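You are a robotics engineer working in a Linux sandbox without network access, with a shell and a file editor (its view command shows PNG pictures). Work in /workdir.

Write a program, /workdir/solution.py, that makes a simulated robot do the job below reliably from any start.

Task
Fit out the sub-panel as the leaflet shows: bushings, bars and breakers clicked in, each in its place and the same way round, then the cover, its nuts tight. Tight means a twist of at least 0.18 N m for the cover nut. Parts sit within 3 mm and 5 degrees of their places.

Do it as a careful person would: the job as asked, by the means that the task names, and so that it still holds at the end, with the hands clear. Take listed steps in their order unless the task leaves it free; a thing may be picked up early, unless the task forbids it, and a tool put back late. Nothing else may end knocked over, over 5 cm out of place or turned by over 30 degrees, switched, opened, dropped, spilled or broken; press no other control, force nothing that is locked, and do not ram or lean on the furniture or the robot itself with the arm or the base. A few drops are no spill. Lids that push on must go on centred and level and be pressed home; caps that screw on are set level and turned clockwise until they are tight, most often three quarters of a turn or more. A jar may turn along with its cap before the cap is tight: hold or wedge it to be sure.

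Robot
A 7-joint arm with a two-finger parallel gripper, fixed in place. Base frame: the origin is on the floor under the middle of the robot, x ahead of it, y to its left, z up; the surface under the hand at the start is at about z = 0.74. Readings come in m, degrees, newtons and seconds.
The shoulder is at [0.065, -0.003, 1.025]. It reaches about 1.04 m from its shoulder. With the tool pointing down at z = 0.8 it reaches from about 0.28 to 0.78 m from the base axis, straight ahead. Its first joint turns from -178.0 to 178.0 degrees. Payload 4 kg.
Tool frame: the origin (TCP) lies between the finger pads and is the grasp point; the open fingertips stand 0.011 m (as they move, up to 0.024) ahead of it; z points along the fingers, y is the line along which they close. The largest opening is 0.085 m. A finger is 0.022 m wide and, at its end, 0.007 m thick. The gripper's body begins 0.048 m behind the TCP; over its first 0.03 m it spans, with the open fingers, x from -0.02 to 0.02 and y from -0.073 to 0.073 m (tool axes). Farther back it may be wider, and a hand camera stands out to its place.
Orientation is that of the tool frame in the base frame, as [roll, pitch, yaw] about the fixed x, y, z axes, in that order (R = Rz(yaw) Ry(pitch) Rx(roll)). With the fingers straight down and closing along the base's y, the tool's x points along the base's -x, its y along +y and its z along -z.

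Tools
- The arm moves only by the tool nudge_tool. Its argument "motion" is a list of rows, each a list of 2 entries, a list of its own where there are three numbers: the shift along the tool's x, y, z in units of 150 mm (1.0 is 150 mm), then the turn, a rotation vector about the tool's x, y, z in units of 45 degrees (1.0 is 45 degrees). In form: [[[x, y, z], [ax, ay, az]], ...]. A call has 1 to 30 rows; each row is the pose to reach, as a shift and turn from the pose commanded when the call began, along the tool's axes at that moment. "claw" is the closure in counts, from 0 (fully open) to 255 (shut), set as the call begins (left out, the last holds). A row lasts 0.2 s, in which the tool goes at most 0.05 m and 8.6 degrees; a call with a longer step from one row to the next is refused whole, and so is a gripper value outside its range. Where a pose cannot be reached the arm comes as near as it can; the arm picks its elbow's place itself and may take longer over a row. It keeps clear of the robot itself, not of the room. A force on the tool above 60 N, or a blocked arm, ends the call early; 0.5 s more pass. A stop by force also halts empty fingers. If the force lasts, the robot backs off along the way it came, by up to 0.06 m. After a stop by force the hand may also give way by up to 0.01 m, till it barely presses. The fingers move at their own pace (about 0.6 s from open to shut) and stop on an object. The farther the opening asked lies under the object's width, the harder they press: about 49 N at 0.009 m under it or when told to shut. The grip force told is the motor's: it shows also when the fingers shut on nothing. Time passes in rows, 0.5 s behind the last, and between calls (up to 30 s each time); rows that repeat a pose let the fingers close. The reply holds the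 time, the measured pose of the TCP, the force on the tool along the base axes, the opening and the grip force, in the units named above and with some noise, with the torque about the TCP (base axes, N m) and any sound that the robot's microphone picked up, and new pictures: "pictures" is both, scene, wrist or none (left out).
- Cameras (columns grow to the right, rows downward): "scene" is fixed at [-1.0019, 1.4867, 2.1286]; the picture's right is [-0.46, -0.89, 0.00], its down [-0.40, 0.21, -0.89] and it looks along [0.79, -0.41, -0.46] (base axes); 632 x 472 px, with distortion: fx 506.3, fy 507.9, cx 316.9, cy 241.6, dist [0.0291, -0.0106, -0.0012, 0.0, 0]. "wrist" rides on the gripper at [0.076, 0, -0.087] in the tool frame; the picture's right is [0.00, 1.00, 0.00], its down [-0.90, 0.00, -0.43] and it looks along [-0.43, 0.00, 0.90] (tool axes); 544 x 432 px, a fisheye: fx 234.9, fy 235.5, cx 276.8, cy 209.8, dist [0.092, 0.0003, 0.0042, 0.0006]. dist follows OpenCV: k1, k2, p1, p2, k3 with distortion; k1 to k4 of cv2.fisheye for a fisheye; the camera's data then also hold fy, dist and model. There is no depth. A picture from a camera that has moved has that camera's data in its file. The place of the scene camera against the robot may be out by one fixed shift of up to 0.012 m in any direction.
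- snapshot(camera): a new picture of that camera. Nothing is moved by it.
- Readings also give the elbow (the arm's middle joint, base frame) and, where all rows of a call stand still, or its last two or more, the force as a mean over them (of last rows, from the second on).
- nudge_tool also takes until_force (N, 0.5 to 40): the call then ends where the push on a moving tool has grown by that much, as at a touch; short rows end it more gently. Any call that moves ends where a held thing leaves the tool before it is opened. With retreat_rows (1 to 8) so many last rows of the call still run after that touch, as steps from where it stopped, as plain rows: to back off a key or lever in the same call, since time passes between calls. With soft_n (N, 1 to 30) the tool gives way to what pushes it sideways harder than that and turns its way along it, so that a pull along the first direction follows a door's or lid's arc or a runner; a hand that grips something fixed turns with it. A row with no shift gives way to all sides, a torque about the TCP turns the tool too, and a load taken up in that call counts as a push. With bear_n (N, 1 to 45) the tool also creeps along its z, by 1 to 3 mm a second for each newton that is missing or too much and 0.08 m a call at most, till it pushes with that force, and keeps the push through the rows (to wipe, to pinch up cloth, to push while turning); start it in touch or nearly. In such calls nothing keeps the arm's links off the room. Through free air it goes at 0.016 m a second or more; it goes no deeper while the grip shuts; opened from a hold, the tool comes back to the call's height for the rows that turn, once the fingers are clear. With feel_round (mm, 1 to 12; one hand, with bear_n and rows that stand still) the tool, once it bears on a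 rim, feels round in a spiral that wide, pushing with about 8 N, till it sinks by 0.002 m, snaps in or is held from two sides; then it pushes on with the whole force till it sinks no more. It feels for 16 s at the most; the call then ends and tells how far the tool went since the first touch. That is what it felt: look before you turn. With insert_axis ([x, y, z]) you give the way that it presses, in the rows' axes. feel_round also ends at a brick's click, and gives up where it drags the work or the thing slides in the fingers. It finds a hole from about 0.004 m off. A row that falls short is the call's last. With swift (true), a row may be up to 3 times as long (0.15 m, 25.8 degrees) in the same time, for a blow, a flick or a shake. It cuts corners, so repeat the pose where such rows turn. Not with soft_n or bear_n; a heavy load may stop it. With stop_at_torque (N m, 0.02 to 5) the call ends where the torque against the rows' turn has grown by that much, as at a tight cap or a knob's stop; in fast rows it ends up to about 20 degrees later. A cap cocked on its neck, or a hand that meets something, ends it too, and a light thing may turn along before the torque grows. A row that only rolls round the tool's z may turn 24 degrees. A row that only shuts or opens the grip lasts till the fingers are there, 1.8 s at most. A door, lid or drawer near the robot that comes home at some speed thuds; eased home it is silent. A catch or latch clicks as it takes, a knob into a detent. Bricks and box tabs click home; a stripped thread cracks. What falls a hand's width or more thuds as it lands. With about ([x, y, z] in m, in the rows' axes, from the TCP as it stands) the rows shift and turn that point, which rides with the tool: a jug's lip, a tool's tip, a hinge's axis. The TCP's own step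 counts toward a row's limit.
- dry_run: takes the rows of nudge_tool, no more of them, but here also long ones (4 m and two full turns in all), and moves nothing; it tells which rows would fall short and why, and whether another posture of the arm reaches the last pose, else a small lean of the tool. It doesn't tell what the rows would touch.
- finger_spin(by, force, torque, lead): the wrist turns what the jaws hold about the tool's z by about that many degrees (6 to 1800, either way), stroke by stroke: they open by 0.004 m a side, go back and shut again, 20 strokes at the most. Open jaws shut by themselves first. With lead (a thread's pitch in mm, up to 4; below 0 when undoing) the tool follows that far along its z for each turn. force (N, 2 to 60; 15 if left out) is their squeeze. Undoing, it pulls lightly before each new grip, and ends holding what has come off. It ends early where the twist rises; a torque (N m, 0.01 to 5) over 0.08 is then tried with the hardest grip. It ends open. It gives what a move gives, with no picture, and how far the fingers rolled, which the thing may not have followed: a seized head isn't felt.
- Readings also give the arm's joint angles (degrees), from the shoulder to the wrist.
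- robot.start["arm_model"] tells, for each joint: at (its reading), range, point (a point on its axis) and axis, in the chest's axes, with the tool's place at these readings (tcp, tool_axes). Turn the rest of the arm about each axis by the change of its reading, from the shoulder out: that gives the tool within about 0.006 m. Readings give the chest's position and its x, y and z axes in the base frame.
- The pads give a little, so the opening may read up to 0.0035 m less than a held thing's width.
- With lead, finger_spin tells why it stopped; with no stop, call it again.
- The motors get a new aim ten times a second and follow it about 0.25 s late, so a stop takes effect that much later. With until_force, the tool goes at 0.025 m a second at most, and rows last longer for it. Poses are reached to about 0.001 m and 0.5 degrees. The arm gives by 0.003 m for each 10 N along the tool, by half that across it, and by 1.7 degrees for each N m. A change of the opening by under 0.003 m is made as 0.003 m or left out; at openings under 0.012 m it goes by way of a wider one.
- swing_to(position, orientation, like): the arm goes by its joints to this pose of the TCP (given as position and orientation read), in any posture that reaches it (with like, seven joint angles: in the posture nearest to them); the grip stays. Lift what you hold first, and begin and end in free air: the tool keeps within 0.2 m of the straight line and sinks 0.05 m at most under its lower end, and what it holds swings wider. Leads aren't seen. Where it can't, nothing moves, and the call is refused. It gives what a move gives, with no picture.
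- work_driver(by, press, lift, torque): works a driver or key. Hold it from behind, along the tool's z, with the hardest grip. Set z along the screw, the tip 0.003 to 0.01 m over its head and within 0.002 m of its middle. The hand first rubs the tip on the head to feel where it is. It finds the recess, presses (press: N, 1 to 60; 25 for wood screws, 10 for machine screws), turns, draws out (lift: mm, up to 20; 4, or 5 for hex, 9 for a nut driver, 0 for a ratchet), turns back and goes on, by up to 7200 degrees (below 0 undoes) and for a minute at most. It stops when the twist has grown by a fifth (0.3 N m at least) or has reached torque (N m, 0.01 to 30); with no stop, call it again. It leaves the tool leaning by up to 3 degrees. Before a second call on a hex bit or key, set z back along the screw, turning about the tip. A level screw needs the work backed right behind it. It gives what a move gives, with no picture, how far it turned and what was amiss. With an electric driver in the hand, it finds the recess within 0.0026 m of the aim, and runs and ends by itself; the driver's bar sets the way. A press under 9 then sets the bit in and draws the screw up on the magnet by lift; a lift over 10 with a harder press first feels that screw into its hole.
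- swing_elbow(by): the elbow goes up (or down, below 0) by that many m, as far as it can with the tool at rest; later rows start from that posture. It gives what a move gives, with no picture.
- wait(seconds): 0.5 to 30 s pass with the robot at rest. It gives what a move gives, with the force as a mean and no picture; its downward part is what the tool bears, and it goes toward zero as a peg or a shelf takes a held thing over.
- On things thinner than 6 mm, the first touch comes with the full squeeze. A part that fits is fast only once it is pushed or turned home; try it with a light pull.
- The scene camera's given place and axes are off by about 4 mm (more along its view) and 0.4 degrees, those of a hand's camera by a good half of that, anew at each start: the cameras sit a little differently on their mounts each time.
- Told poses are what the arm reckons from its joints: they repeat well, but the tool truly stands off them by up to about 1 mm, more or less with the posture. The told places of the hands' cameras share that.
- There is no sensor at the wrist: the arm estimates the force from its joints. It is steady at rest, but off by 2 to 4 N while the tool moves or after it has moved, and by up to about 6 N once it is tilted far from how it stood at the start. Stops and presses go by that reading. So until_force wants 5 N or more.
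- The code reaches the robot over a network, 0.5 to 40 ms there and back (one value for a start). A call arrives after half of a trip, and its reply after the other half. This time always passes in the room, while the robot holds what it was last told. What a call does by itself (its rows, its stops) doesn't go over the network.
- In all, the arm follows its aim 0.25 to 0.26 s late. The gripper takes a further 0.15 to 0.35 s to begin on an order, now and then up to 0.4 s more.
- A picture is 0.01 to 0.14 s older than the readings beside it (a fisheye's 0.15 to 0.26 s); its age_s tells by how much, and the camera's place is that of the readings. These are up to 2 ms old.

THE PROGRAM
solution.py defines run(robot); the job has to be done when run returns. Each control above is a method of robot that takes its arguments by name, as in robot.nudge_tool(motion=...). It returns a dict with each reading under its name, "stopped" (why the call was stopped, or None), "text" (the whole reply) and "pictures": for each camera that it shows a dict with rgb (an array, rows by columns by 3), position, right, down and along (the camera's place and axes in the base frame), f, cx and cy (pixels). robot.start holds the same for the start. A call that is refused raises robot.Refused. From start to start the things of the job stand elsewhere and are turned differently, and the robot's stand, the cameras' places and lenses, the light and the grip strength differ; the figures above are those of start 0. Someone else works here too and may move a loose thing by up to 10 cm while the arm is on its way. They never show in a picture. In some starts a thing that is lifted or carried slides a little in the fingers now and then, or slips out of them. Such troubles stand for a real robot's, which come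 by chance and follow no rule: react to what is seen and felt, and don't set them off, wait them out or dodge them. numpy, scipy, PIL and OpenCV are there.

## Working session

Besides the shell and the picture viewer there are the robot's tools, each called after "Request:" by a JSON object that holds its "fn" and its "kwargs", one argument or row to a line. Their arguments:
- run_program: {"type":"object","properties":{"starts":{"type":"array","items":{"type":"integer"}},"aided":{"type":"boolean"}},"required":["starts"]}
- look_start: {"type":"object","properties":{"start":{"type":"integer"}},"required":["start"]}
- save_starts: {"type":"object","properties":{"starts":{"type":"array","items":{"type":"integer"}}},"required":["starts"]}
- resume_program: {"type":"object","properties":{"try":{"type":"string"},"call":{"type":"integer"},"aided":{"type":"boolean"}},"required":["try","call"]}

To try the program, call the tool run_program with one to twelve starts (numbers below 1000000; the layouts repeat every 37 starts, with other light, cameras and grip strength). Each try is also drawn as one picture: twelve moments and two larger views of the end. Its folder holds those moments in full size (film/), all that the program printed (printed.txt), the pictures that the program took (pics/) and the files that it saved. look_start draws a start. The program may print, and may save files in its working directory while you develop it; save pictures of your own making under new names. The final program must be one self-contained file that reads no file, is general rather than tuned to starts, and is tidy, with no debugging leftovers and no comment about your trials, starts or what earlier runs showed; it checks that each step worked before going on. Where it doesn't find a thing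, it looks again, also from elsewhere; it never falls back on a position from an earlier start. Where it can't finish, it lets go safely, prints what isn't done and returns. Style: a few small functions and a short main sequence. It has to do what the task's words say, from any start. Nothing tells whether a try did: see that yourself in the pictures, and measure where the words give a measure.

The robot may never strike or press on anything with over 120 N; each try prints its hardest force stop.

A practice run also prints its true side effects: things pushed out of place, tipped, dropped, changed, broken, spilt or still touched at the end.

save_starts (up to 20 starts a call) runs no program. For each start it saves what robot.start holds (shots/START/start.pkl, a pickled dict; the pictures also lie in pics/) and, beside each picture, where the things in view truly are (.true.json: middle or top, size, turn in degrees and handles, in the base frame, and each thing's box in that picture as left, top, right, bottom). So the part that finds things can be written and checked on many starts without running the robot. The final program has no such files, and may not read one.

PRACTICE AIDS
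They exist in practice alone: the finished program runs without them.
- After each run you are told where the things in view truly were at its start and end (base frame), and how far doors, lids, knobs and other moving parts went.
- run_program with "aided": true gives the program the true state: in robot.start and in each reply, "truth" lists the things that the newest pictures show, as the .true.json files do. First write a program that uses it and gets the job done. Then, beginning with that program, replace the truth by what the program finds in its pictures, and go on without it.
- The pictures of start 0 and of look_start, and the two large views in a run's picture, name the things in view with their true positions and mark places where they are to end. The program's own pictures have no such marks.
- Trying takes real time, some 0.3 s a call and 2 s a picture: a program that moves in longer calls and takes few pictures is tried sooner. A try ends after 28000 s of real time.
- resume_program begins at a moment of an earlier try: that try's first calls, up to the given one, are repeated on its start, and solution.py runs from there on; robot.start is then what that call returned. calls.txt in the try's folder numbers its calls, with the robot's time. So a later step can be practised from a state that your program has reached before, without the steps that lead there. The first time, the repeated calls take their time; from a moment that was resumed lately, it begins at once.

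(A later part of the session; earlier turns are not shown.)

```bash
cd /workdir && cat build.sh && cat src/a_geom.py src/b_shapes.py
```

```text
#!/bin/sh
# build.sh [extra.py]: concatenate the sources into solution.py (extra replaces the job)
cd /workdir
cat src/[a-y]_*.py > lib.py
if [ -n "$1" ]; then cat lib.py "$@" > solution.py; else cat lib.py src/z_*.py > solution.py; fi
"""Fit out the sub-panel: bushings, bars, breakers, cover and cover nuts.

Every thing has a simple solid model. Its pose comes from fitting that model to pictures of the hand camera.
Grasps are planned against a height map of the bench; a part that lies on its side, or cannot be reached the
right way, is first set down on a free spot and taken anew. Lengths are metres and angles degrees; only the
drawings of the shapes are in millimetres. A pose is a 4 x 4 matrix.
"""
import functools
import itertools

import cv2
import numpy as np
from scipy import ndimage
from scipy.spatial.transform import Rotation

BENCH_Z = 0.74
SHOULDER = np.array([0.06, 0.0, 1.025])
X, Y, Z = np.eye(3)


class Trouble(Exception):
    """A step did not work."""


# ---------------------------------------------------------------- poses

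def shift(x=0.0, y=0.0, z=0.0):
    pose = np.eye(4)
    pose[:3, 3] = x, y, z
    return pose


def turn(axis, degrees=1.0):
    pose = np.eye(4)
    pose[:3, :3] = Rotation.from_rotvec(np.multiply(axis, degrees), degrees=True).as_matrix()
    return pose


def inverse(pose):
    return np.linalg.inv(pose)


def carry(pose, points):
    """Points of a frame (or of each of many frames) in the outer frame."""
    return points @ np.swapaxes(pose[..., :3, :3], -1, -2) + pose[..., None, :3, 3]


def rotation_of(pose):
    return Rotation.from_matrix(pose[..., :3, :3]).as_rotvec(degrees=True)


def norm(vectors):
    return np.linalg.norm(vectors, axis=-1)


def unit(vectors):
    return vectors / (norm(vectors)[..., None] + 1e-12)


def heading(degrees):
    return turn(Z, degrees)[:3, 0]


def gap(a, b):
    """Distance and angle between two poses."""
    return norm(a[:3, 3] - b[:3, 3]), norm(rotation_of(inverse(a) @ b))


def lean(pose):
    """Angle between a pose's z and the vertical."""
    return np.degrees(np.arccos(np.clip(pose[..., 2, 2], -1, 1)))


def lattice(*axes):
    return np.stack(np.meshgrid(*axes, indexing="ij"), -1).reshape(-1, len(axes))


def spread(low, high, step):
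    return np.linspace(low, high, int(np.ceil((high - low) / step - 1e-6)) + 1)


# ---------------------------------------------------------------- shapes

# Mean and spread of each paint: log brightness, red minus green, green minus blue (see colour_features).
PAINTS = {
    "bench": ((0.00, 0.168, 0.25), (0.25, 0.03, 0.04)),
    "wood": ((0.22, 0.13, 0.235), (0.28, 0.03, 0.04)),
    "rim": ((0.05, 0.20, 0.24), (0.40, 0.035, 0.04)),
    "black": ((-0.90, 0.04, 0.04), (0.30, 0.06, 0.07)),
    "grey": ((0.05, -0.01, 0.00), (0.30, 0.04, 0.05)),
    "shaded": ((-0.45, -0.02, 0.00), (0.45, 0.04, 0.05)),
    "white": ((0.35, 0.02, 0.04), (0.35, 0.04, 0.05)),
    "pale": ((0.15, 0.01, 0.03), (0.40, 0.05, 0.06)),
    "brass": ((0.05, 0.21, 0.50), (0.40, 0.11, 0.10)),
    "copper": ((-0.10, 0.45, 0.26), (0.50, 0.15, 0.07)),
    "yellow": ((0.00, 0.27, 0.73), (0.40, 0.08, 0.15)),
    "dark": ((-0.85, 0.04, 0.05), (0.35, 0.08, 0.12)),
    "blue": ((-0.30, -0.29, -0.57), (0.35, 0.09, 0.15)),
    "green": ((-0.35, -0.52, 0.48), (0.35, 0.17, 0.10)),
    "red": ((-0.30, 1.00, 0.01), (0.40, 0.28, 0.07)),
}
PAINT = {name: index for index, name in enumerate(PAINTS)}
PAINT_MEAN, PAINT_SPREAD = np.array(list(PAINTS.values()), np.float32).transpose(1, 0, 2)


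def box(paint, x, y, z, axis=-1):
    """A block; each extent is a (low, high) pair or a half size."""
    return PAINT[paint], axis, [np.sort(e) if np.ndim(e) else (-e, e) for e in (x, y, z)]


def around(middle, half):
    return middle - half, middle + half


def rod(paint, x, y, radius, z):
    """A cylinder along z."""
    return box(paint, around(x, radius), around(y, radius), z, axis=2)


class Shape:
    """A solid made of blocks and cylinders."""

    def __init__(self, *solids):
        self.paint = np.array([s[0] for s in solids])
        self.axis = np.array([s[1] for s in solids])
        self.low, self.high = np.array([s[2] for s in solids], float).transpose(2, 0, 1) / 1000
        self.middle, self.half = (self.low + self.high) / 2, (self.high - self.low) / 2
        self.radial = (self.axis[:, None] >= 0) & (self.axis[:, None] != np.arange(3))
        self.corners = lattice(*zip(self.low.min(0), self.high.max(0)))
        self.centre = self.corners.mean(0)
        self.radius = norm(self.corners[0] - self.centre)

    def cast(self, origins, rays):
        """For each ray: the distance to the solid that it meets (or inf), that solid (or -1) and its face."""
        rays = np.where(abs(rays) < 1e-6, 1e-6, rays).astype(np.float32)
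        origins = np.broadcast_to(origins, rays.shape).astype(np.float32)
        depth, solid, face = np.full(len(rays), np.inf), np.full(len(rays), -1), np.zeros(len(rays), int)
        for index, (middle, half, radial) in enumerate(zip(self.middle, self.half, self.radial)):
            offset = middle.astype(np.float32) - origins
            mid, reach = offset / rays, half.astype(np.float32) / abs(rays)
            enter, leave = mid - reach, mid + reach
            at = np.flatnonzero(np.maximum(np.maximum(enter[:, 0], enter[:, 1]), enter[:, 2])
                                <= np.minimum(np.minimum(leave[:, 0], leave[:, 1]), leave[:, 2]))
            enter, leave = enter[at], leave[at]
            if radial.any():
                ray, off = rays[at][:, radial], offset[at][:, radial]
                square = (ray * ray).sum(1)
                nearest = (ray * off).sum(1) / square
                inside = half[radial][0] ** 2 - ((off - ray * nearest[:, None]) ** 2).sum(1)
                chord = np.sign(inside) * np.sqrt(abs(inside) / square)
                enter[:, radial], leave[:, radial] = (nearest - chord)[:, None], (nearest + chord)[:, None]
            first = enter.max(1)
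            hit = (first <= leave.min(1)) & (first > 0) & (first < depth[at])
            depth[at[hit]], solid[at[hit]], face[at[hit]] = first[hit], index, enter[hit].argmax(1)
        return depth, solid, face

    def distance(self, points):
        """Signed distance of points from the shape."""
        offset = abs(points[..., None, :] - self.middle)
        over = np.where(self.radial, norm(offset * self.radial)[..., None], offset) - self.half
        outside = np.maximum(over, 0) * np.where(self.radial, np.sqrt(0.5), 1)
        return (norm(outside) + np.minimum(over.max(-1), 0)).min(-1)

    @functools.cache
    def skin(self, step):
        """Points all over the surface."""
        points = []
        for low, high, middle, half, radial in zip(self.low, self.high, self.middle, self.half, self.radial):
            offset = lattice(*[spread(a, b, step) for a, b in zip(low, high)]) - middle
            offset = offset[(abs(offset) > half - 1e-9).any(1)]
            if radial.any():
                offset[:, radial] = unit(offset[:, radial]) * abs(offset[:, radial]).max(1, keepdims=True)
            points.append(offset + middle)
        points = np.concatenate(points)
        return points[self.distance(points) > -1e-4]

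    @functools.cache
    def creases(self):
        """Points on the edges, each with the edge's direction."""
        step, edges = max(0.002, self.radius / 40), []
        for middle, half, axis in zip(self.middle, self.half, self.axis):
            for k in range(3) if axis < 0 else [axis]:
                along, u, v = np.roll(np.eye(3), -k, 0)
                if axis < 0:
                    places = spread(-half[k], half[k], step)[1:-1]
                    edges += [(middle + t * along + half * (a * u + b * v), along)
                              for t in places for a in (-1, 1) for b in (-1, 1)]
                else:
                    count = max(6, int(2 * np.pi * (half @ u) / step))
                    edges += [(middle + half * (end * along + np.cos(a) * u + np.sin(a) * v), np.cos(a) * v - np.sin(a) * u)
                              for a in np.arange(count) * 2 * np.pi / count for end in (-1, 1)]
        edges = np.array(edges)
        return edges[self.distance(edges[:, 0]) > -1e-4]

    def edges(self, eye):
        """The creases and, as seen from the eye, the outlines of the cylinders."""
        edges = []
        for middle, half, axis, radial in zip(self.middle, self.half, self.axis, self.radial):
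            if axis >= 0 and half[axis] > 0.0015:
                along, toward = np.eye(3)[axis], (eye - middle) * radial
                facing = min(half[radial][0] / norm(toward), 1)
                side = np.cross(along, unit(toward)) * np.sqrt(1 - facing ** 2)
                edges += [(middle + t * along + half * (facing * unit(toward) + sign * side), along)
                          for t in spread(-half[axis], half[axis], 0.0015)[1:-1] for sign in (-1, 1)]
        return np.concatenate([self.creases(), np.reshape(edges, (-1, 2, 3))])


def breaker(paint, toggle, poles=1, extra=()):
    half = 12.5 * poles - 0.4
    screws = [rod("brass", 25 * k - 12.5 * (poles - 1), 29, 4, (53.5, 55)) for k in range(poles)]
    holes = [box("dark", around(25 * k - 12.5 * (poles - 1), 4), (37, 37.6), (37, 44)) for k in range(poles)]
    return Shape(box(paint, half, 37.5, (10, 53.5)), box(paint, half, 21, (53.5, 70)), box(paint, half - 2.5, 25, (0, 10)),
                 box(toggle, half - 4.2, (-7.5, -1), (70, 79)), box("white", 10, (-19.5, -11), (70, 70.1)),
                 *screws, *holes, *extra)


def bar(paint, screw):
    places = np.linspace(-30, 30, 6)
    return Shape(box(paint, 37.5, 6, (0, 19.6)), *[rod(screw, x, 0, 3, (19.6, 21.2)) for x in places],
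                 *[box("dark", around(x, 1.9), 6.1, around(12.6, 1.9), axis=1) for x in places])


def frame(paint, x, y, wall, z):
    """Four walls inside the given outline."""
    (left, right), (front, back) = x, y
    return [box(paint, x, (front, front + wall), z), box(paint, x, (back - wall, back), z),
            box(paint, (left, left + wall), y, z), box(paint, (right - wall, right), y, z)]


def board(*fittings):
    return Shape(box("wood", 135, 150, (0, 6)), *frame("rim", (-135, 135), (-150, 150), 6, (0, 12)), *fittings)


SLOT_X = 25.4 * (np.arange(8) - 3.5)
SOCKET_X, SOCKET_Y = (-60, 0, 60), -77
HOLDER_X, HOLDER_Y = 48, 68
STUDS = [(x, y) for x in (-108, 108) for y in (-93, 93)]

SHAPES = {
    "can": Shape(
        box("shaded", 125, 110, (0, 2)), *frame("shaded", (-125, 125), (-110, 110), 2.8, (0, 70)),
        *[box("grey", (x * 96 / 108, x * 124 / 108), (y * 81 / 93, y * 109 / 93), (67, 70)) for x, y in STUDS],
        *[rod("pale", x, y, 2.9, (70, 82.5)) for x, y in STUDS],
        box("black", 105.3, 26, (0, 12)), box("black", 105.3, (-46.3, -26), (0, 21.5)), box("black", 105.3, (26, 42.3), (0, 21.5)),
        *[box("black", around(x, 2.6), 26, (0, 21.5)) for x in 25.4 * np.arange(-4, 5)],
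        *[box("copper", around(x, 5.1), 18.1, (12, 12.4)) for x in SLOT_X],
        *[rod("grey", x, SOCKET_Y, 15, (0, 22)) for x in SOCKET_X],
        *[rod("black", x, SOCKET_Y, 10.5, (22, 22.1)) for x in SOCKET_X],
        *[solid for paint, x in (("white", -HOLDER_X), ("green", HOLDER_X)) for solid in (
            box(paint, around(x, 41), around(HOLDER_Y, 9.4), (0, 30)),
            *frame(paint, around(x, 41), around(HOLDER_Y, 9.4), 2.7, (30, 36)))]),
    "cover": Shape(
        box("grey", 125, (23.5, 110), (0, 2)), box("grey", 125, (-110, -23.5), (0, 2)),
        box("grey", (-125, -103.3), 23.5, (0, 2)), box("grey", (103.3, 125), 23.5, (0, 2)),
        box("black", 30, around(-45, 4.8), (2, 22)), box("black", 30, around(45, 4.8), (2, 22)),
        box("white", (-30, 70), (64.7, 94.7), (2, 2.1)), rod("yellow", -64, 69, 10, (2, 2.1)),
        *[rod("black", x, y, 4, (2, 2.1)) for x, y in STUDS]),
    "bushing": Shape(rod("blue", 0, 0, 11.7, (13, 34.3)), rod("blue", 0, 0, 14.3, (9, 13)), rod("blue", 0, 0, 9.7, (1, 9)),
                     rod("black", 0, 0, 6.8, (34.3, 34.4))),
    "ground bar": bar("brass", "green"),
    "neutral bar": bar("pale", "pale"),
    "double breaker": breaker("black", "yellow", poles=2),
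    "lighting breaker": breaker("black", "blue"),
    "outlet breaker": breaker("pale", "red"),
    "arc fault breaker": breaker("pale", "dark", extra=[box("green", 6, (8, 17), (70, 72))]),
    "nut": Shape(rod("black", 0, 0, 12.5, (5, 15)), rod("black", 0, 0, 7, (0, 5))),
    "parts board": board(
        *[box("wood", (-125, end), around(y, 5.5), (6, 15.5)) for y, end in ((127, 125), (62.5, 125), (19.6, 15), (-44.8, 15))],
        *[rod("wood", x, -108.6, 16.6, (6, 15)) for x in (-80, 0, 80)]),
    "cover board": board(*[box("wood", around(x, 4.5), (-59, 125), (6, 18)) for x in (-70, 70)]),
    "leaflet": Shape(box("white", 210, (0, 297), (-3, 0)),
                     *[box("white", 208, (0.58 * z, 297 - 1.73 * z), (-z - 16, 16 - z)) for z in (19, 51, 83, 112)]),
}

ROUND = ("bushing", "nut")
TWINS = ("lighting breaker", "outlet breaker", "arc fault breaker")
```

```bash
cd /workdir && cat src/c_vision.py src/d_search.py
```

```text
# ---------------------------------------------------------------- pictures

BENCH_COLOUR = np.array([1.17, 1.0, 0.74])
TO_OPPONENT = np.array([[1 / 3, 1, 0], [1 / 3, -1, 1], [1 / 3, 0, -1]])


def colour_features(colour):
    """Log brightness and two hues from brightness, red minus green and green minus blue."""
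    level = colour[..., :1] + np.float32(0.07)
    return np.concatenate([np.log(level), colour[..., 1:] / level], -1)


def likeness(features, paint):
    """How well colours suit a paint, from 0 to 1."""
    off = (features - PAINT_MEAN[paint]) / PAINT_SPREAD[paint]
    return (1 + np.einsum("...k,...k", off, off) / 8) ** -3


class View:
    """A picture of the hand camera. All views share the correction of the camera's mount."""
    mount = np.eye(4)

    def __init__(self, picture, blind=()):
        self.rgb = np.ascontiguousarray(picture["rgb"], np.uint8)
        self.told = shift(*picture["position"])
        self.told[:3, :3] = Rotation.from_matrix(np.transpose([picture[k] for k in ("right", "down", "along")])).as_matrix()
        self.focal = np.array([picture["f"], picture["fy"]])
        self.centre = np.array([picture["cx"], picture["cy"]])
        angles = np.linspace(0, 1.6, 801)
        self.lens = angles, angles * np.polyval([*picture["dist"][::-1], 1], angles ** 2)
        self.clear = np.zeros(self.rgb.shape[:2], np.uint8)
        cv2.circle(self.clear, self.centre.astype(int), int(1.11 * picture["f"]), 1, -1)
        self.clear[[0, -1]] = self.clear[:, [0, -1]] = 0
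        for points in blind:
            cv2.fillConvexPoly(self.clear, cv2.convexHull(self.project(points).astype(np.int32)), 0)
        self.clear = cv2.erode(self.clear, np.ones((5, 5)))
        self.balance = self.balance_on_bench()

    @property
    def pose(self):
        return self.told @ View.mount

    @property
    def eye(self):
        return self.pose[:3, 3]

    def balance_on_bench(self):
        """The matrix that takes the picture's colours to those of a bench in standard light."""
        colours = self.rgb[::4, ::4][self.clear[::4, ::4] > 0].astype(float)
        level, red, yellow = colour_features(colours @ TO_OPPONENT / 140).T
        tan = (abs(level) < 0.6) & (abs(red - 0.18) < 0.1) & (abs(yellow - 0.28) < 0.1)
        bench = np.median(colours[tan], 0) if tan.sum() > 100 else 140 * BENCH_COLOUR
        return ((BENCH_COLOUR / bench)[:, None] * TO_OPPONENT).astype(np.float32)

    def project(self, points):
        pose = self.pose
        local = (points - pose[:3, 3]) @ pose[:3, :3]
        aside = np.hypot(local[..., 0], local[..., 1]) + 1e-9
        bent = np.interp(np.arctan2(aside, local[..., 2]), *self.lens)
        return local[..., :2] * (bent / aside)[..., None] * self.focal + self.centre

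    def rays(self, pixels):
        flat = (pixels - self.centre) / self.focal
        angle = np.interp(norm(flat), *self.lens[::-1])[..., None]
        return np.concatenate([unit(flat) * np.sin(angle), np.cos(angle)], -1) @ self.pose[:3, :3].T

    def shows(self, pixels):
        column, row = np.moveaxis(np.clip(pixels + 0.5, 0, np.array(self.clear.shape[::-1]) - 1).astype(int), -1, 0)
        return self.clear[row, column] > 0

    def colours(self, pixels):
        """Brightness, red minus green and green minus blue at a table of pixels."""
        return cv2.remap(self.rgb, pixels.astype(np.float32), None, cv2.INTER_CUBIC) @ self.balance


class Thing:
    """A shape at a pose."""

    def __init__(self, kind, pose):
        self.kind, self.shape, self.pose = kind, SHAPES[kind], pose

    @property
    def centre(self):
        return carry(self.pose, self.shape.centre[None])[0]

    def cast(self, eye, rays):
        back = inverse(self.pose)
        return self.shape.cast(carry(back, eye[None]), rays @ back[:3, :3].T)


def backdrop(things, eye, rays):
    """Distance and paint of what the rays meet among the things, or else on the bench."""
    depth, paint = np.full(len(rays), np.inf), np.full(len(rays), PAINT["bench"])
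    for thing in things:
        toward = thing.centre - eye
        near = np.flatnonzero(toward @ toward - np.maximum(rays @ toward, 0) ** 2 < thing.shape.radius ** 2)
        if len(near):
            distance, solid, _ = thing.cast(eye, rays[near])
            nearer = distance < depth[near]
            depth[near[nearer]], paint[near[nearer]] = distance[nearer], thing.shape.paint[solid[nearer]]
    return depth, paint


# ---------------------------------------------------------------- fitting a shape to edges

def visible_edges(thing, view, others):
    """Edge points that the view should show: their places, pixels, normals, and the paints on their two sides."""
    eye = view.eye
    edges = thing.shape.edges(carry(inverse(thing.pose), eye[None])[0])
    points = carry(thing.pose, edges[:, 0])
    pixels = view.project(points)
    along = view.project(points + 0.001 * edges[:, 1] @ thing.pose[:3, :3].T) - pixels
    keep = view.shows(pixels) & (norm(along) * norm(points - eye) > 0.0003 * view.focal[0])
    points, pixels, normals = points[keep], pixels[keep], unit(along[keep])[:, ::-1] * (1, -1)
    rays = view.rays(np.concatenate([pixels + side * normals for side in (-1.2, -0.1, 0.1, 1.2)]))
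    depth, solid, face = (a.reshape(4, -1) for a in thing.cast(eye, rays))
    other_depth, other_paint = (a.reshape(4, -1) for a in backdrop(others, eye, rays))
    paint = np.where((solid >= 0) & (depth < other_depth + 0.003), thing.shape.paint[solid], other_paint)
    distance = norm(points - eye)
    keep = (depth[1:3].max(0) > distance - 0.001) & (other_depth[1:3].min(0) > distance - 0.003)
    keep &= (paint[1] != paint[2]) | (face[1] != face[2]) | (depth[1:3].max(0) > distance + 0.002)
    return points[keep], pixels[keep], normals[keep], paint[[0, 3]][:, keep]


def edge_clues(thing, view, others, reach):
    """For each visible edge point: its place, how its pixel moves with it, and where the picture has such edges."""
    points, pixels, normals, paints = visible_edges(thing, view, others)
    if len(points) < 5:
        return None
    offsets = np.arange(-reach - 2, reach + 2.1, 0.5)
    across = pixels[:, None] + offsets[:, None] * normals[:, None]
    along = normals[:, None, ::-1] * (0.7, -0.7)
    colours = (view.colours(across + along) + view.colours(across - along)) / 2
    features = colour_features(colours)
    change = norm((colours[:, 4:-2] - colours[:, 2:-4]) * (1, 0.8, 0.8))
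    left, centre, right = change[:, :-2], change[:, 1:-1], change[:, 2:]
    peak = (centre >= left) & (centre > right) & view.shows(across[:, 4:-4])
    places = offsets[4:-4] + 0.25 * (right - left) / np.maximum(2 * centre - left - right, 1e-6)
    contrast = centre / (colours[:, 4:-4, 0] + 0.25)
    suits = (0.1 + likeness(features[:, :-8], paints[0, :, None])) * (0.1 + likeness(features[:, 8:], paints[1, :, None]))
    strength = peak * suits * contrast ** 2 / (contrast ** 2 + 0.1 ** 2)
    best = np.argsort(-strength, 1)[:, :3]
    slopes = np.einsum("knj,nj->nk", view.project(points + 1e-4 * np.eye(3)[:, None]) - pixels, normals) / 1e-4
    return points, slopes, np.take_along_axis(places * peak, best, 1), np.take_along_axis(strength, best, 1)


def twist_rates(points, slopes, pose):
    """How pixels move as their points follow a shift and turn along the axes of a pose."""
    return np.hstack([slopes @ pose[:3, :3], np.radians(np.cross(points - pose[:3, 3], slopes)) @ pose[:3, :3]])


def twist(step):
    return shift(*step[:3]) @ turn(step[3:])


def settle(rates, places, strengths, blurs, slack):
    """The step that brings most edge points onto edges, as the tolerance shrinks, and each point's match."""
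    step = np.zeros(rates.shape[1])
    for blur in blurs:
        weights = strengths * np.exp(-0.5 * ((places - (rates @ step)[:, None]) / blur) ** 2)
        total = weights.sum(1) + 0.08
        match = weights.sum(1) / total
        step = np.linalg.solve(rates.T @ (rates * match[:, None]) / (8 * blur ** 2) + np.diag(slack ** -2),
                               rates.T @ ((weights * places).sum(1) / total) / (8 * blur ** 2))
    return step, match


def fit(thing, views, others=(), reaches=(8, 4, 2), slack=(0.01, 0.01, 0.01, 10, 10, 10), axes=np.eye(4)):
    """Move the thing until its edges lie on those of the pictures; gives the share of edges that do."""
    share = 0.0
    for reach in reaches:
        clues = [c for c in (edge_clues(thing, view, others, reach) for view in views) if c]
        if not clues:
            break
        points, slopes, places, strengths = map(np.concatenate, zip(*clues))
        pivot = shift(*(thing.centre - axes[:3, 3])) @ axes
        step, match = settle(twist_rates(points, slopes, pivot), places, strengths,
                             np.geomspace(reach / 2, max(reach / 6, 0.5), 15), np.array(slack))
        thing.pose, share = pivot @ twist(step) @ inverse(pivot) @ thing.pose, match.mean()
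    return share


def calibrate(can, views):
    """Fit the can and the camera's mount together."""
    slack = np.array([0.01, 0.01, 1e-6, 1e-3, 1e-3, 5, 0.003, 0.003, 0.003, 0.4, 0.4, 0.4])
    for reach in (8, 4, 2, 2):
        clues = [(view, *edge_clues(can, view, [], reach)) for view in views]
        rates = [np.hstack([twist_rates(points, slopes, can.pose), -twist_rates(points, slopes, view.pose)])
                 for view, points, slopes, _, _ in clues]
        places, strengths = (np.concatenate(column) for column in list(zip(*clues))[3:])
        step, match = settle(np.vstack(rates), places, strengths, np.geomspace(reach / 2, max(reach / 6, 0.5), 15), slack)
        can.pose, View.mount = can.pose @ twist(step[:6]), View.mount @ twist(step[6:])
    return match.mean()

# ---------------------------------------------------------------- finding things by their colours

FURNITURE = ["leaflet", "parts board", "cover board"]


def akin(kind, other):
    return kind == other or (kind in TWINS and other in TWINS)


def resting(kind, rotation):
    """The pose in which a shape so turned rests on the origin, with its middle above it."""
    shape = SHAPES[kind]
    x, y, _ = carry(rotation, shape.centre[None])[0]
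    return shift(-x, -y, -carry(rotation, shape.skin(0.01))[:, 2].min()) @ rotation


@functools.cache
def ways_to_rest(kind):
    lying = {"breaker": [turn(Y, 90), turn(Y, -90)], "bar": [turn(X, 90)], "bushing": [turn(Y, 97)]}
    if kind == "leaflet":
        return [shift(y=-0.074) @ turn(X, 60)]
    return [resting(kind, rotation) for rotation in [np.eye(4)] + lying.get(kind.split()[-1], [])]


def from_above(thing, step):
    """Points of the thing's upper surface, and their paints."""
    corners = carry(thing.pose, thing.shape.corners)
    points = lattice(*[np.arange(a + step / 2, b, step) for a, b in zip(corners.min(0)[:2], corners.max(0))], [2.0])
    back = inverse(thing.pose)
    depth, solid, _ = thing.shape.cast(carry(back, points), np.tile(-back[:3, 2], (len(points), 1)))
    return points[solid >= 0] - depth[solid >= 0, None] * Z, thing.shape.paint[solid[solid >= 0]]


class Survey:
    """What some views show around a spot that the known things do not explain."""

    def __init__(self, views, things, middle, reach, cell):
        self.views, self.cell, self.known = views, cell, []
        steps = np.arange(-reach, reach, cell)
        self.floor = lattice(middle[0] + steps, middle[1] + steps, [BENCH_Z + 0.003]).reshape(len(steps), -1, 3)
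        for view in views:
            height, width = view.clear.shape
            pixels = lattice(np.arange(0, height, 2.0), np.arange(0, width, 2.0))[:, ::-1]
            features = colour_features(cv2.pyrDown(view.rgb) @ view.balance)
            depth, paint = (a.reshape(features.shape[:2]) for a in backdrop(things, view.eye, view.rays(pixels)))
            depth = np.minimum(depth, 9) * view.clear[::2, ::2]
            self.known.append((features, depth.astype(np.float32), likeness(features, paint)))
        self.sights, self.gains, self.layer = map(functools.cache, (self.sights, self.gains, self.layer))

    def sights(self, level):
        """For each view: where it shows the cells at that height, and whether it does."""
        points, sights = self.floor + level * self.cell * Z, []
        for view, (_, depth, _) in zip(self.views, self.known):
            pixels = (view.project(points) / 2).astype(np.float32)
            sights.append((pixels, cv2.remap(depth, pixels, None, cv2.INTER_NEAREST) > norm(points - view.eye) - 0.008))
        return sights

    def gains(self, paint):
        return [likeness(features, paint) - explained for features, _, explained in self.known]

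    def layer(self, paint, level):
        """How much the views speak for that paint in each cell at that height."""
        total, count = 0, 0.5
        for gain, (pixels, seen) in zip(self.gains(paint), self.sights(level)):
            total, count = total + seen * cv2.remap(gain, pixels, None, cv2.INTER_LINEAR), count + seen
        return (total / count).astype(np.float32)

    def scores(self, kind, rest):
        """Turns of a shape that rests so, and how well it suits each cell at each turn."""
        points, paints = from_above(Thing(kind, rest), self.cell / 3)
        groups, group = np.unique(np.c_[paints, np.round(points[:, 2] / self.cell)], axis=0, return_inverse=True)
        half = int(norm(points[:, :2]).max() / self.cell) + 3
        yaws = [0] if kind in ROUND and lean(rest) < 1 else spread(0, 360, np.degrees(1.5 / half))[1:]
        scores = np.zeros((len(yaws), *self.floor.shape[:2]), np.float32)
        for score, yaw in zip(scores, yaws):
            kernels = np.zeros((len(groups), 2 * half + 1, 2 * half + 1), np.float32)
            np.add.at(kernels, (group, *np.round(carry(turn(Z, yaw), points)[:, :2].T / self.cell + half).astype(int)), 1)
            rings = ndimage.maximum_filter(kernels > 0, (1, 5, 5)) & ~kernels.any(0)
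            for (paint, level), kernel in zip(groups.astype(int), kernels / len(points) - 0.8 * rings / rings.sum()):
                score += cv2.filter2D(self.layer(paint, level), -1, kernel, borderType=cv2.BORDER_CONSTANT)
            if kind in FURNITURE:
                score *= unit(self.floor[..., :2]) @ heading(yaw + 90)[:2] > 0.4
        return yaws, scores

    def guesses(self, kind, rest, count):
        """A shape that rests so at its likeliest places, there in its likeliest turns."""
        yaws, scores = self.scores(kind, rest)
        best, found = scores.max(0) * (norm(self.floor[..., :2]) < (1.2 if kind == "leaflet" else 1.05)), []
        peaks = (scores == ndimage.maximum_filter(scores, (len(yaws) // 4 | 1, 5, 5), mode="wrap"))
        for _ in range(count):
            cell = np.unravel_index(best.argmax(), best.shape)
            near = norm(self.floor - self.floor[cell]) < 0.5 * SHAPES[kind].radius
            for k, i, j in np.argwhere(peaks & near & (scores > max(0.75 * best[cell], 0.06 if kind in FURNITURE else 0.3)))[:8]:
                found.append(Thing(kind, shift(*self.floor[i, j]) @ turn(Z, yaws[k]) @ rest))
            best[near] = peaks[:, near] = 0
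        return found


def evidence(thing, views, others):
    """How much better the colours are explained with the thing than without it, as a share of its own size."""
    total = size = 1e-9
    for view in views:
        corners = view.project(carry(thing.pose, thing.shape.corners))
        step = max(1, norm(np.ptp(corners, axis=0)) / 90)
        pixels = lattice(*[np.arange(a - 2, b + 3, step) for a, b in zip(corners.min(0), corners.max(0))])
        pixels = pixels[view.shows(pixels)]
        rays = view.rays(pixels)
        depth, solid, _ = thing.cast(view.eye, rays)
        hit = np.flatnonzero(solid >= 0)
        if len(hit):
            other_depth, other_paint = backdrop(others, view.eye, rays[hit])
            features, paint = colour_features(view.colours(pixels[None, hit])[0]), thing.shape.paint[solid[hit]]
            area = (depth[hit] * step / view.focal[0]) ** 2 * (depth[hit] < other_depth + 0.003)
            total += area * np.where(paint >= PAINT["yellow"], 3, 1) @ (likeness(features, paint) - likeness(features, other_paint))
            size += area.sum()
    return total, size


def overlap(thing, other):
    """The share of a thing's surface that lies deep inside another."""
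    if norm(thing.centre - other.centre) > thing.shape.radius + other.shape.radius:
        return 0.0
    points = carry(inverse(other.pose) @ thing.pose, thing.shape.skin(thing.shape.radius / 8))
    return np.mean(other.shape.distance(points) < -0.003)


def off_rest(thing):
    """By how many degrees a thing is tilted from the nearest way to rest."""
    up = thing.pose[2, :3]
    if thing.kind in ROUND:
        return min(abs(lean(thing.pose) - lean(rest)) for rest in ways_to_rest(thing.kind))
    return min(np.degrees(np.arccos(min(abs(up) @ abs(rest[2, :3]), 1))) for rest in ways_to_rest(thing.kind))


def merit(thing, views, others):
    """How much speaks for a thing, after it is fitted once more; zero if too little does."""
    share = fit(thing, views, others, reaches=(3, 2), **freedom(thing))
    gain, size = evidence(thing, views, others)
    gain = size if thing.kind in FURNITURE else gain
    sound = share > 0.2 and gain > 0.15 * size and off_rest(thing) < (40 if thing.kind in ROUND else 25)
    return gain * share ** 2 if sound and all(overlap(thing, other) < 0.1 for other in others) else 0


def freedom(thing):
    """The can and the boards can only slide on the bench."""
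    flat = thing.kind == "can" or "board" in thing.kind
    return {"slack": (0.01, 0.01, 1e-6, 1e-3, 1e-3, 5)} if flat else {}


def identify(thing, views, others):
    """Among the kinds and ways round that have the same outline, take the one that the colours speak for."""
    flips = {"breaker": turn(Z, 180), "cover": turn(Z, 180), "bar": shift(z=0.0196) @ turn(X, 180)}
    if thing.kind.split()[-1] in flips and not ("bar" in thing.kind and lean(thing.pose) < 45):
        choices = [Thing(kind, pose) for kind in (TWINS if thing.kind in TWINS else [thing.kind])
                   for pose in (thing.pose, thing.pose @ flips[thing.kind.split()[-1]])]
        best = max(choices, key=lambda choice: evidence(choice, views, others)[0])
        thing.kind, thing.shape, thing.pose = best.kind, best.shape, best.pose


def discover(kinds, views, things, middle, reach):
    """Such things of the listed kinds as the views show around a spot, besides the known ones."""
    kinds, found = list(kinds), []
    survey = Survey(views, things, middle, reach, np.clip(min(SHAPES[k].radius for k in kinds) / 15, 0.005, 0.015))
    guesses = [guess for kind in dict.fromkeys(kinds) for rest in ways_to_rest(kind)
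               for guess in survey.guesses(kind, rest, len(kinds) + 3)]
    for guess in guesses:
        if freedom(guess):
            guess.pose[2, 3] = BENCH_Z
        fit(guess, views, things, reaches=(8, 5), **freedom(guess))
    merits = {guess: merit(guess, views, things) for guess in guesses}
    while any(merits.values()):
        best = max(merits, key=merits.get)
        found.append(best)
        kinds.remove(next(kind for kind in kinds if akin(kind, best.kind)))
        merits = {guess: merit(guess, views, things + found) if norm(guess.centre - best.centre) < 2.5 * best.shape.radius else old
                  for guess, old in merits.items() if old and guess is not best and any(akin(kind, guess.kind) for kind in kinds)}
    for thing in found:
        identify(thing, views, [other for other in things + found if other is not thing])
    return found
```

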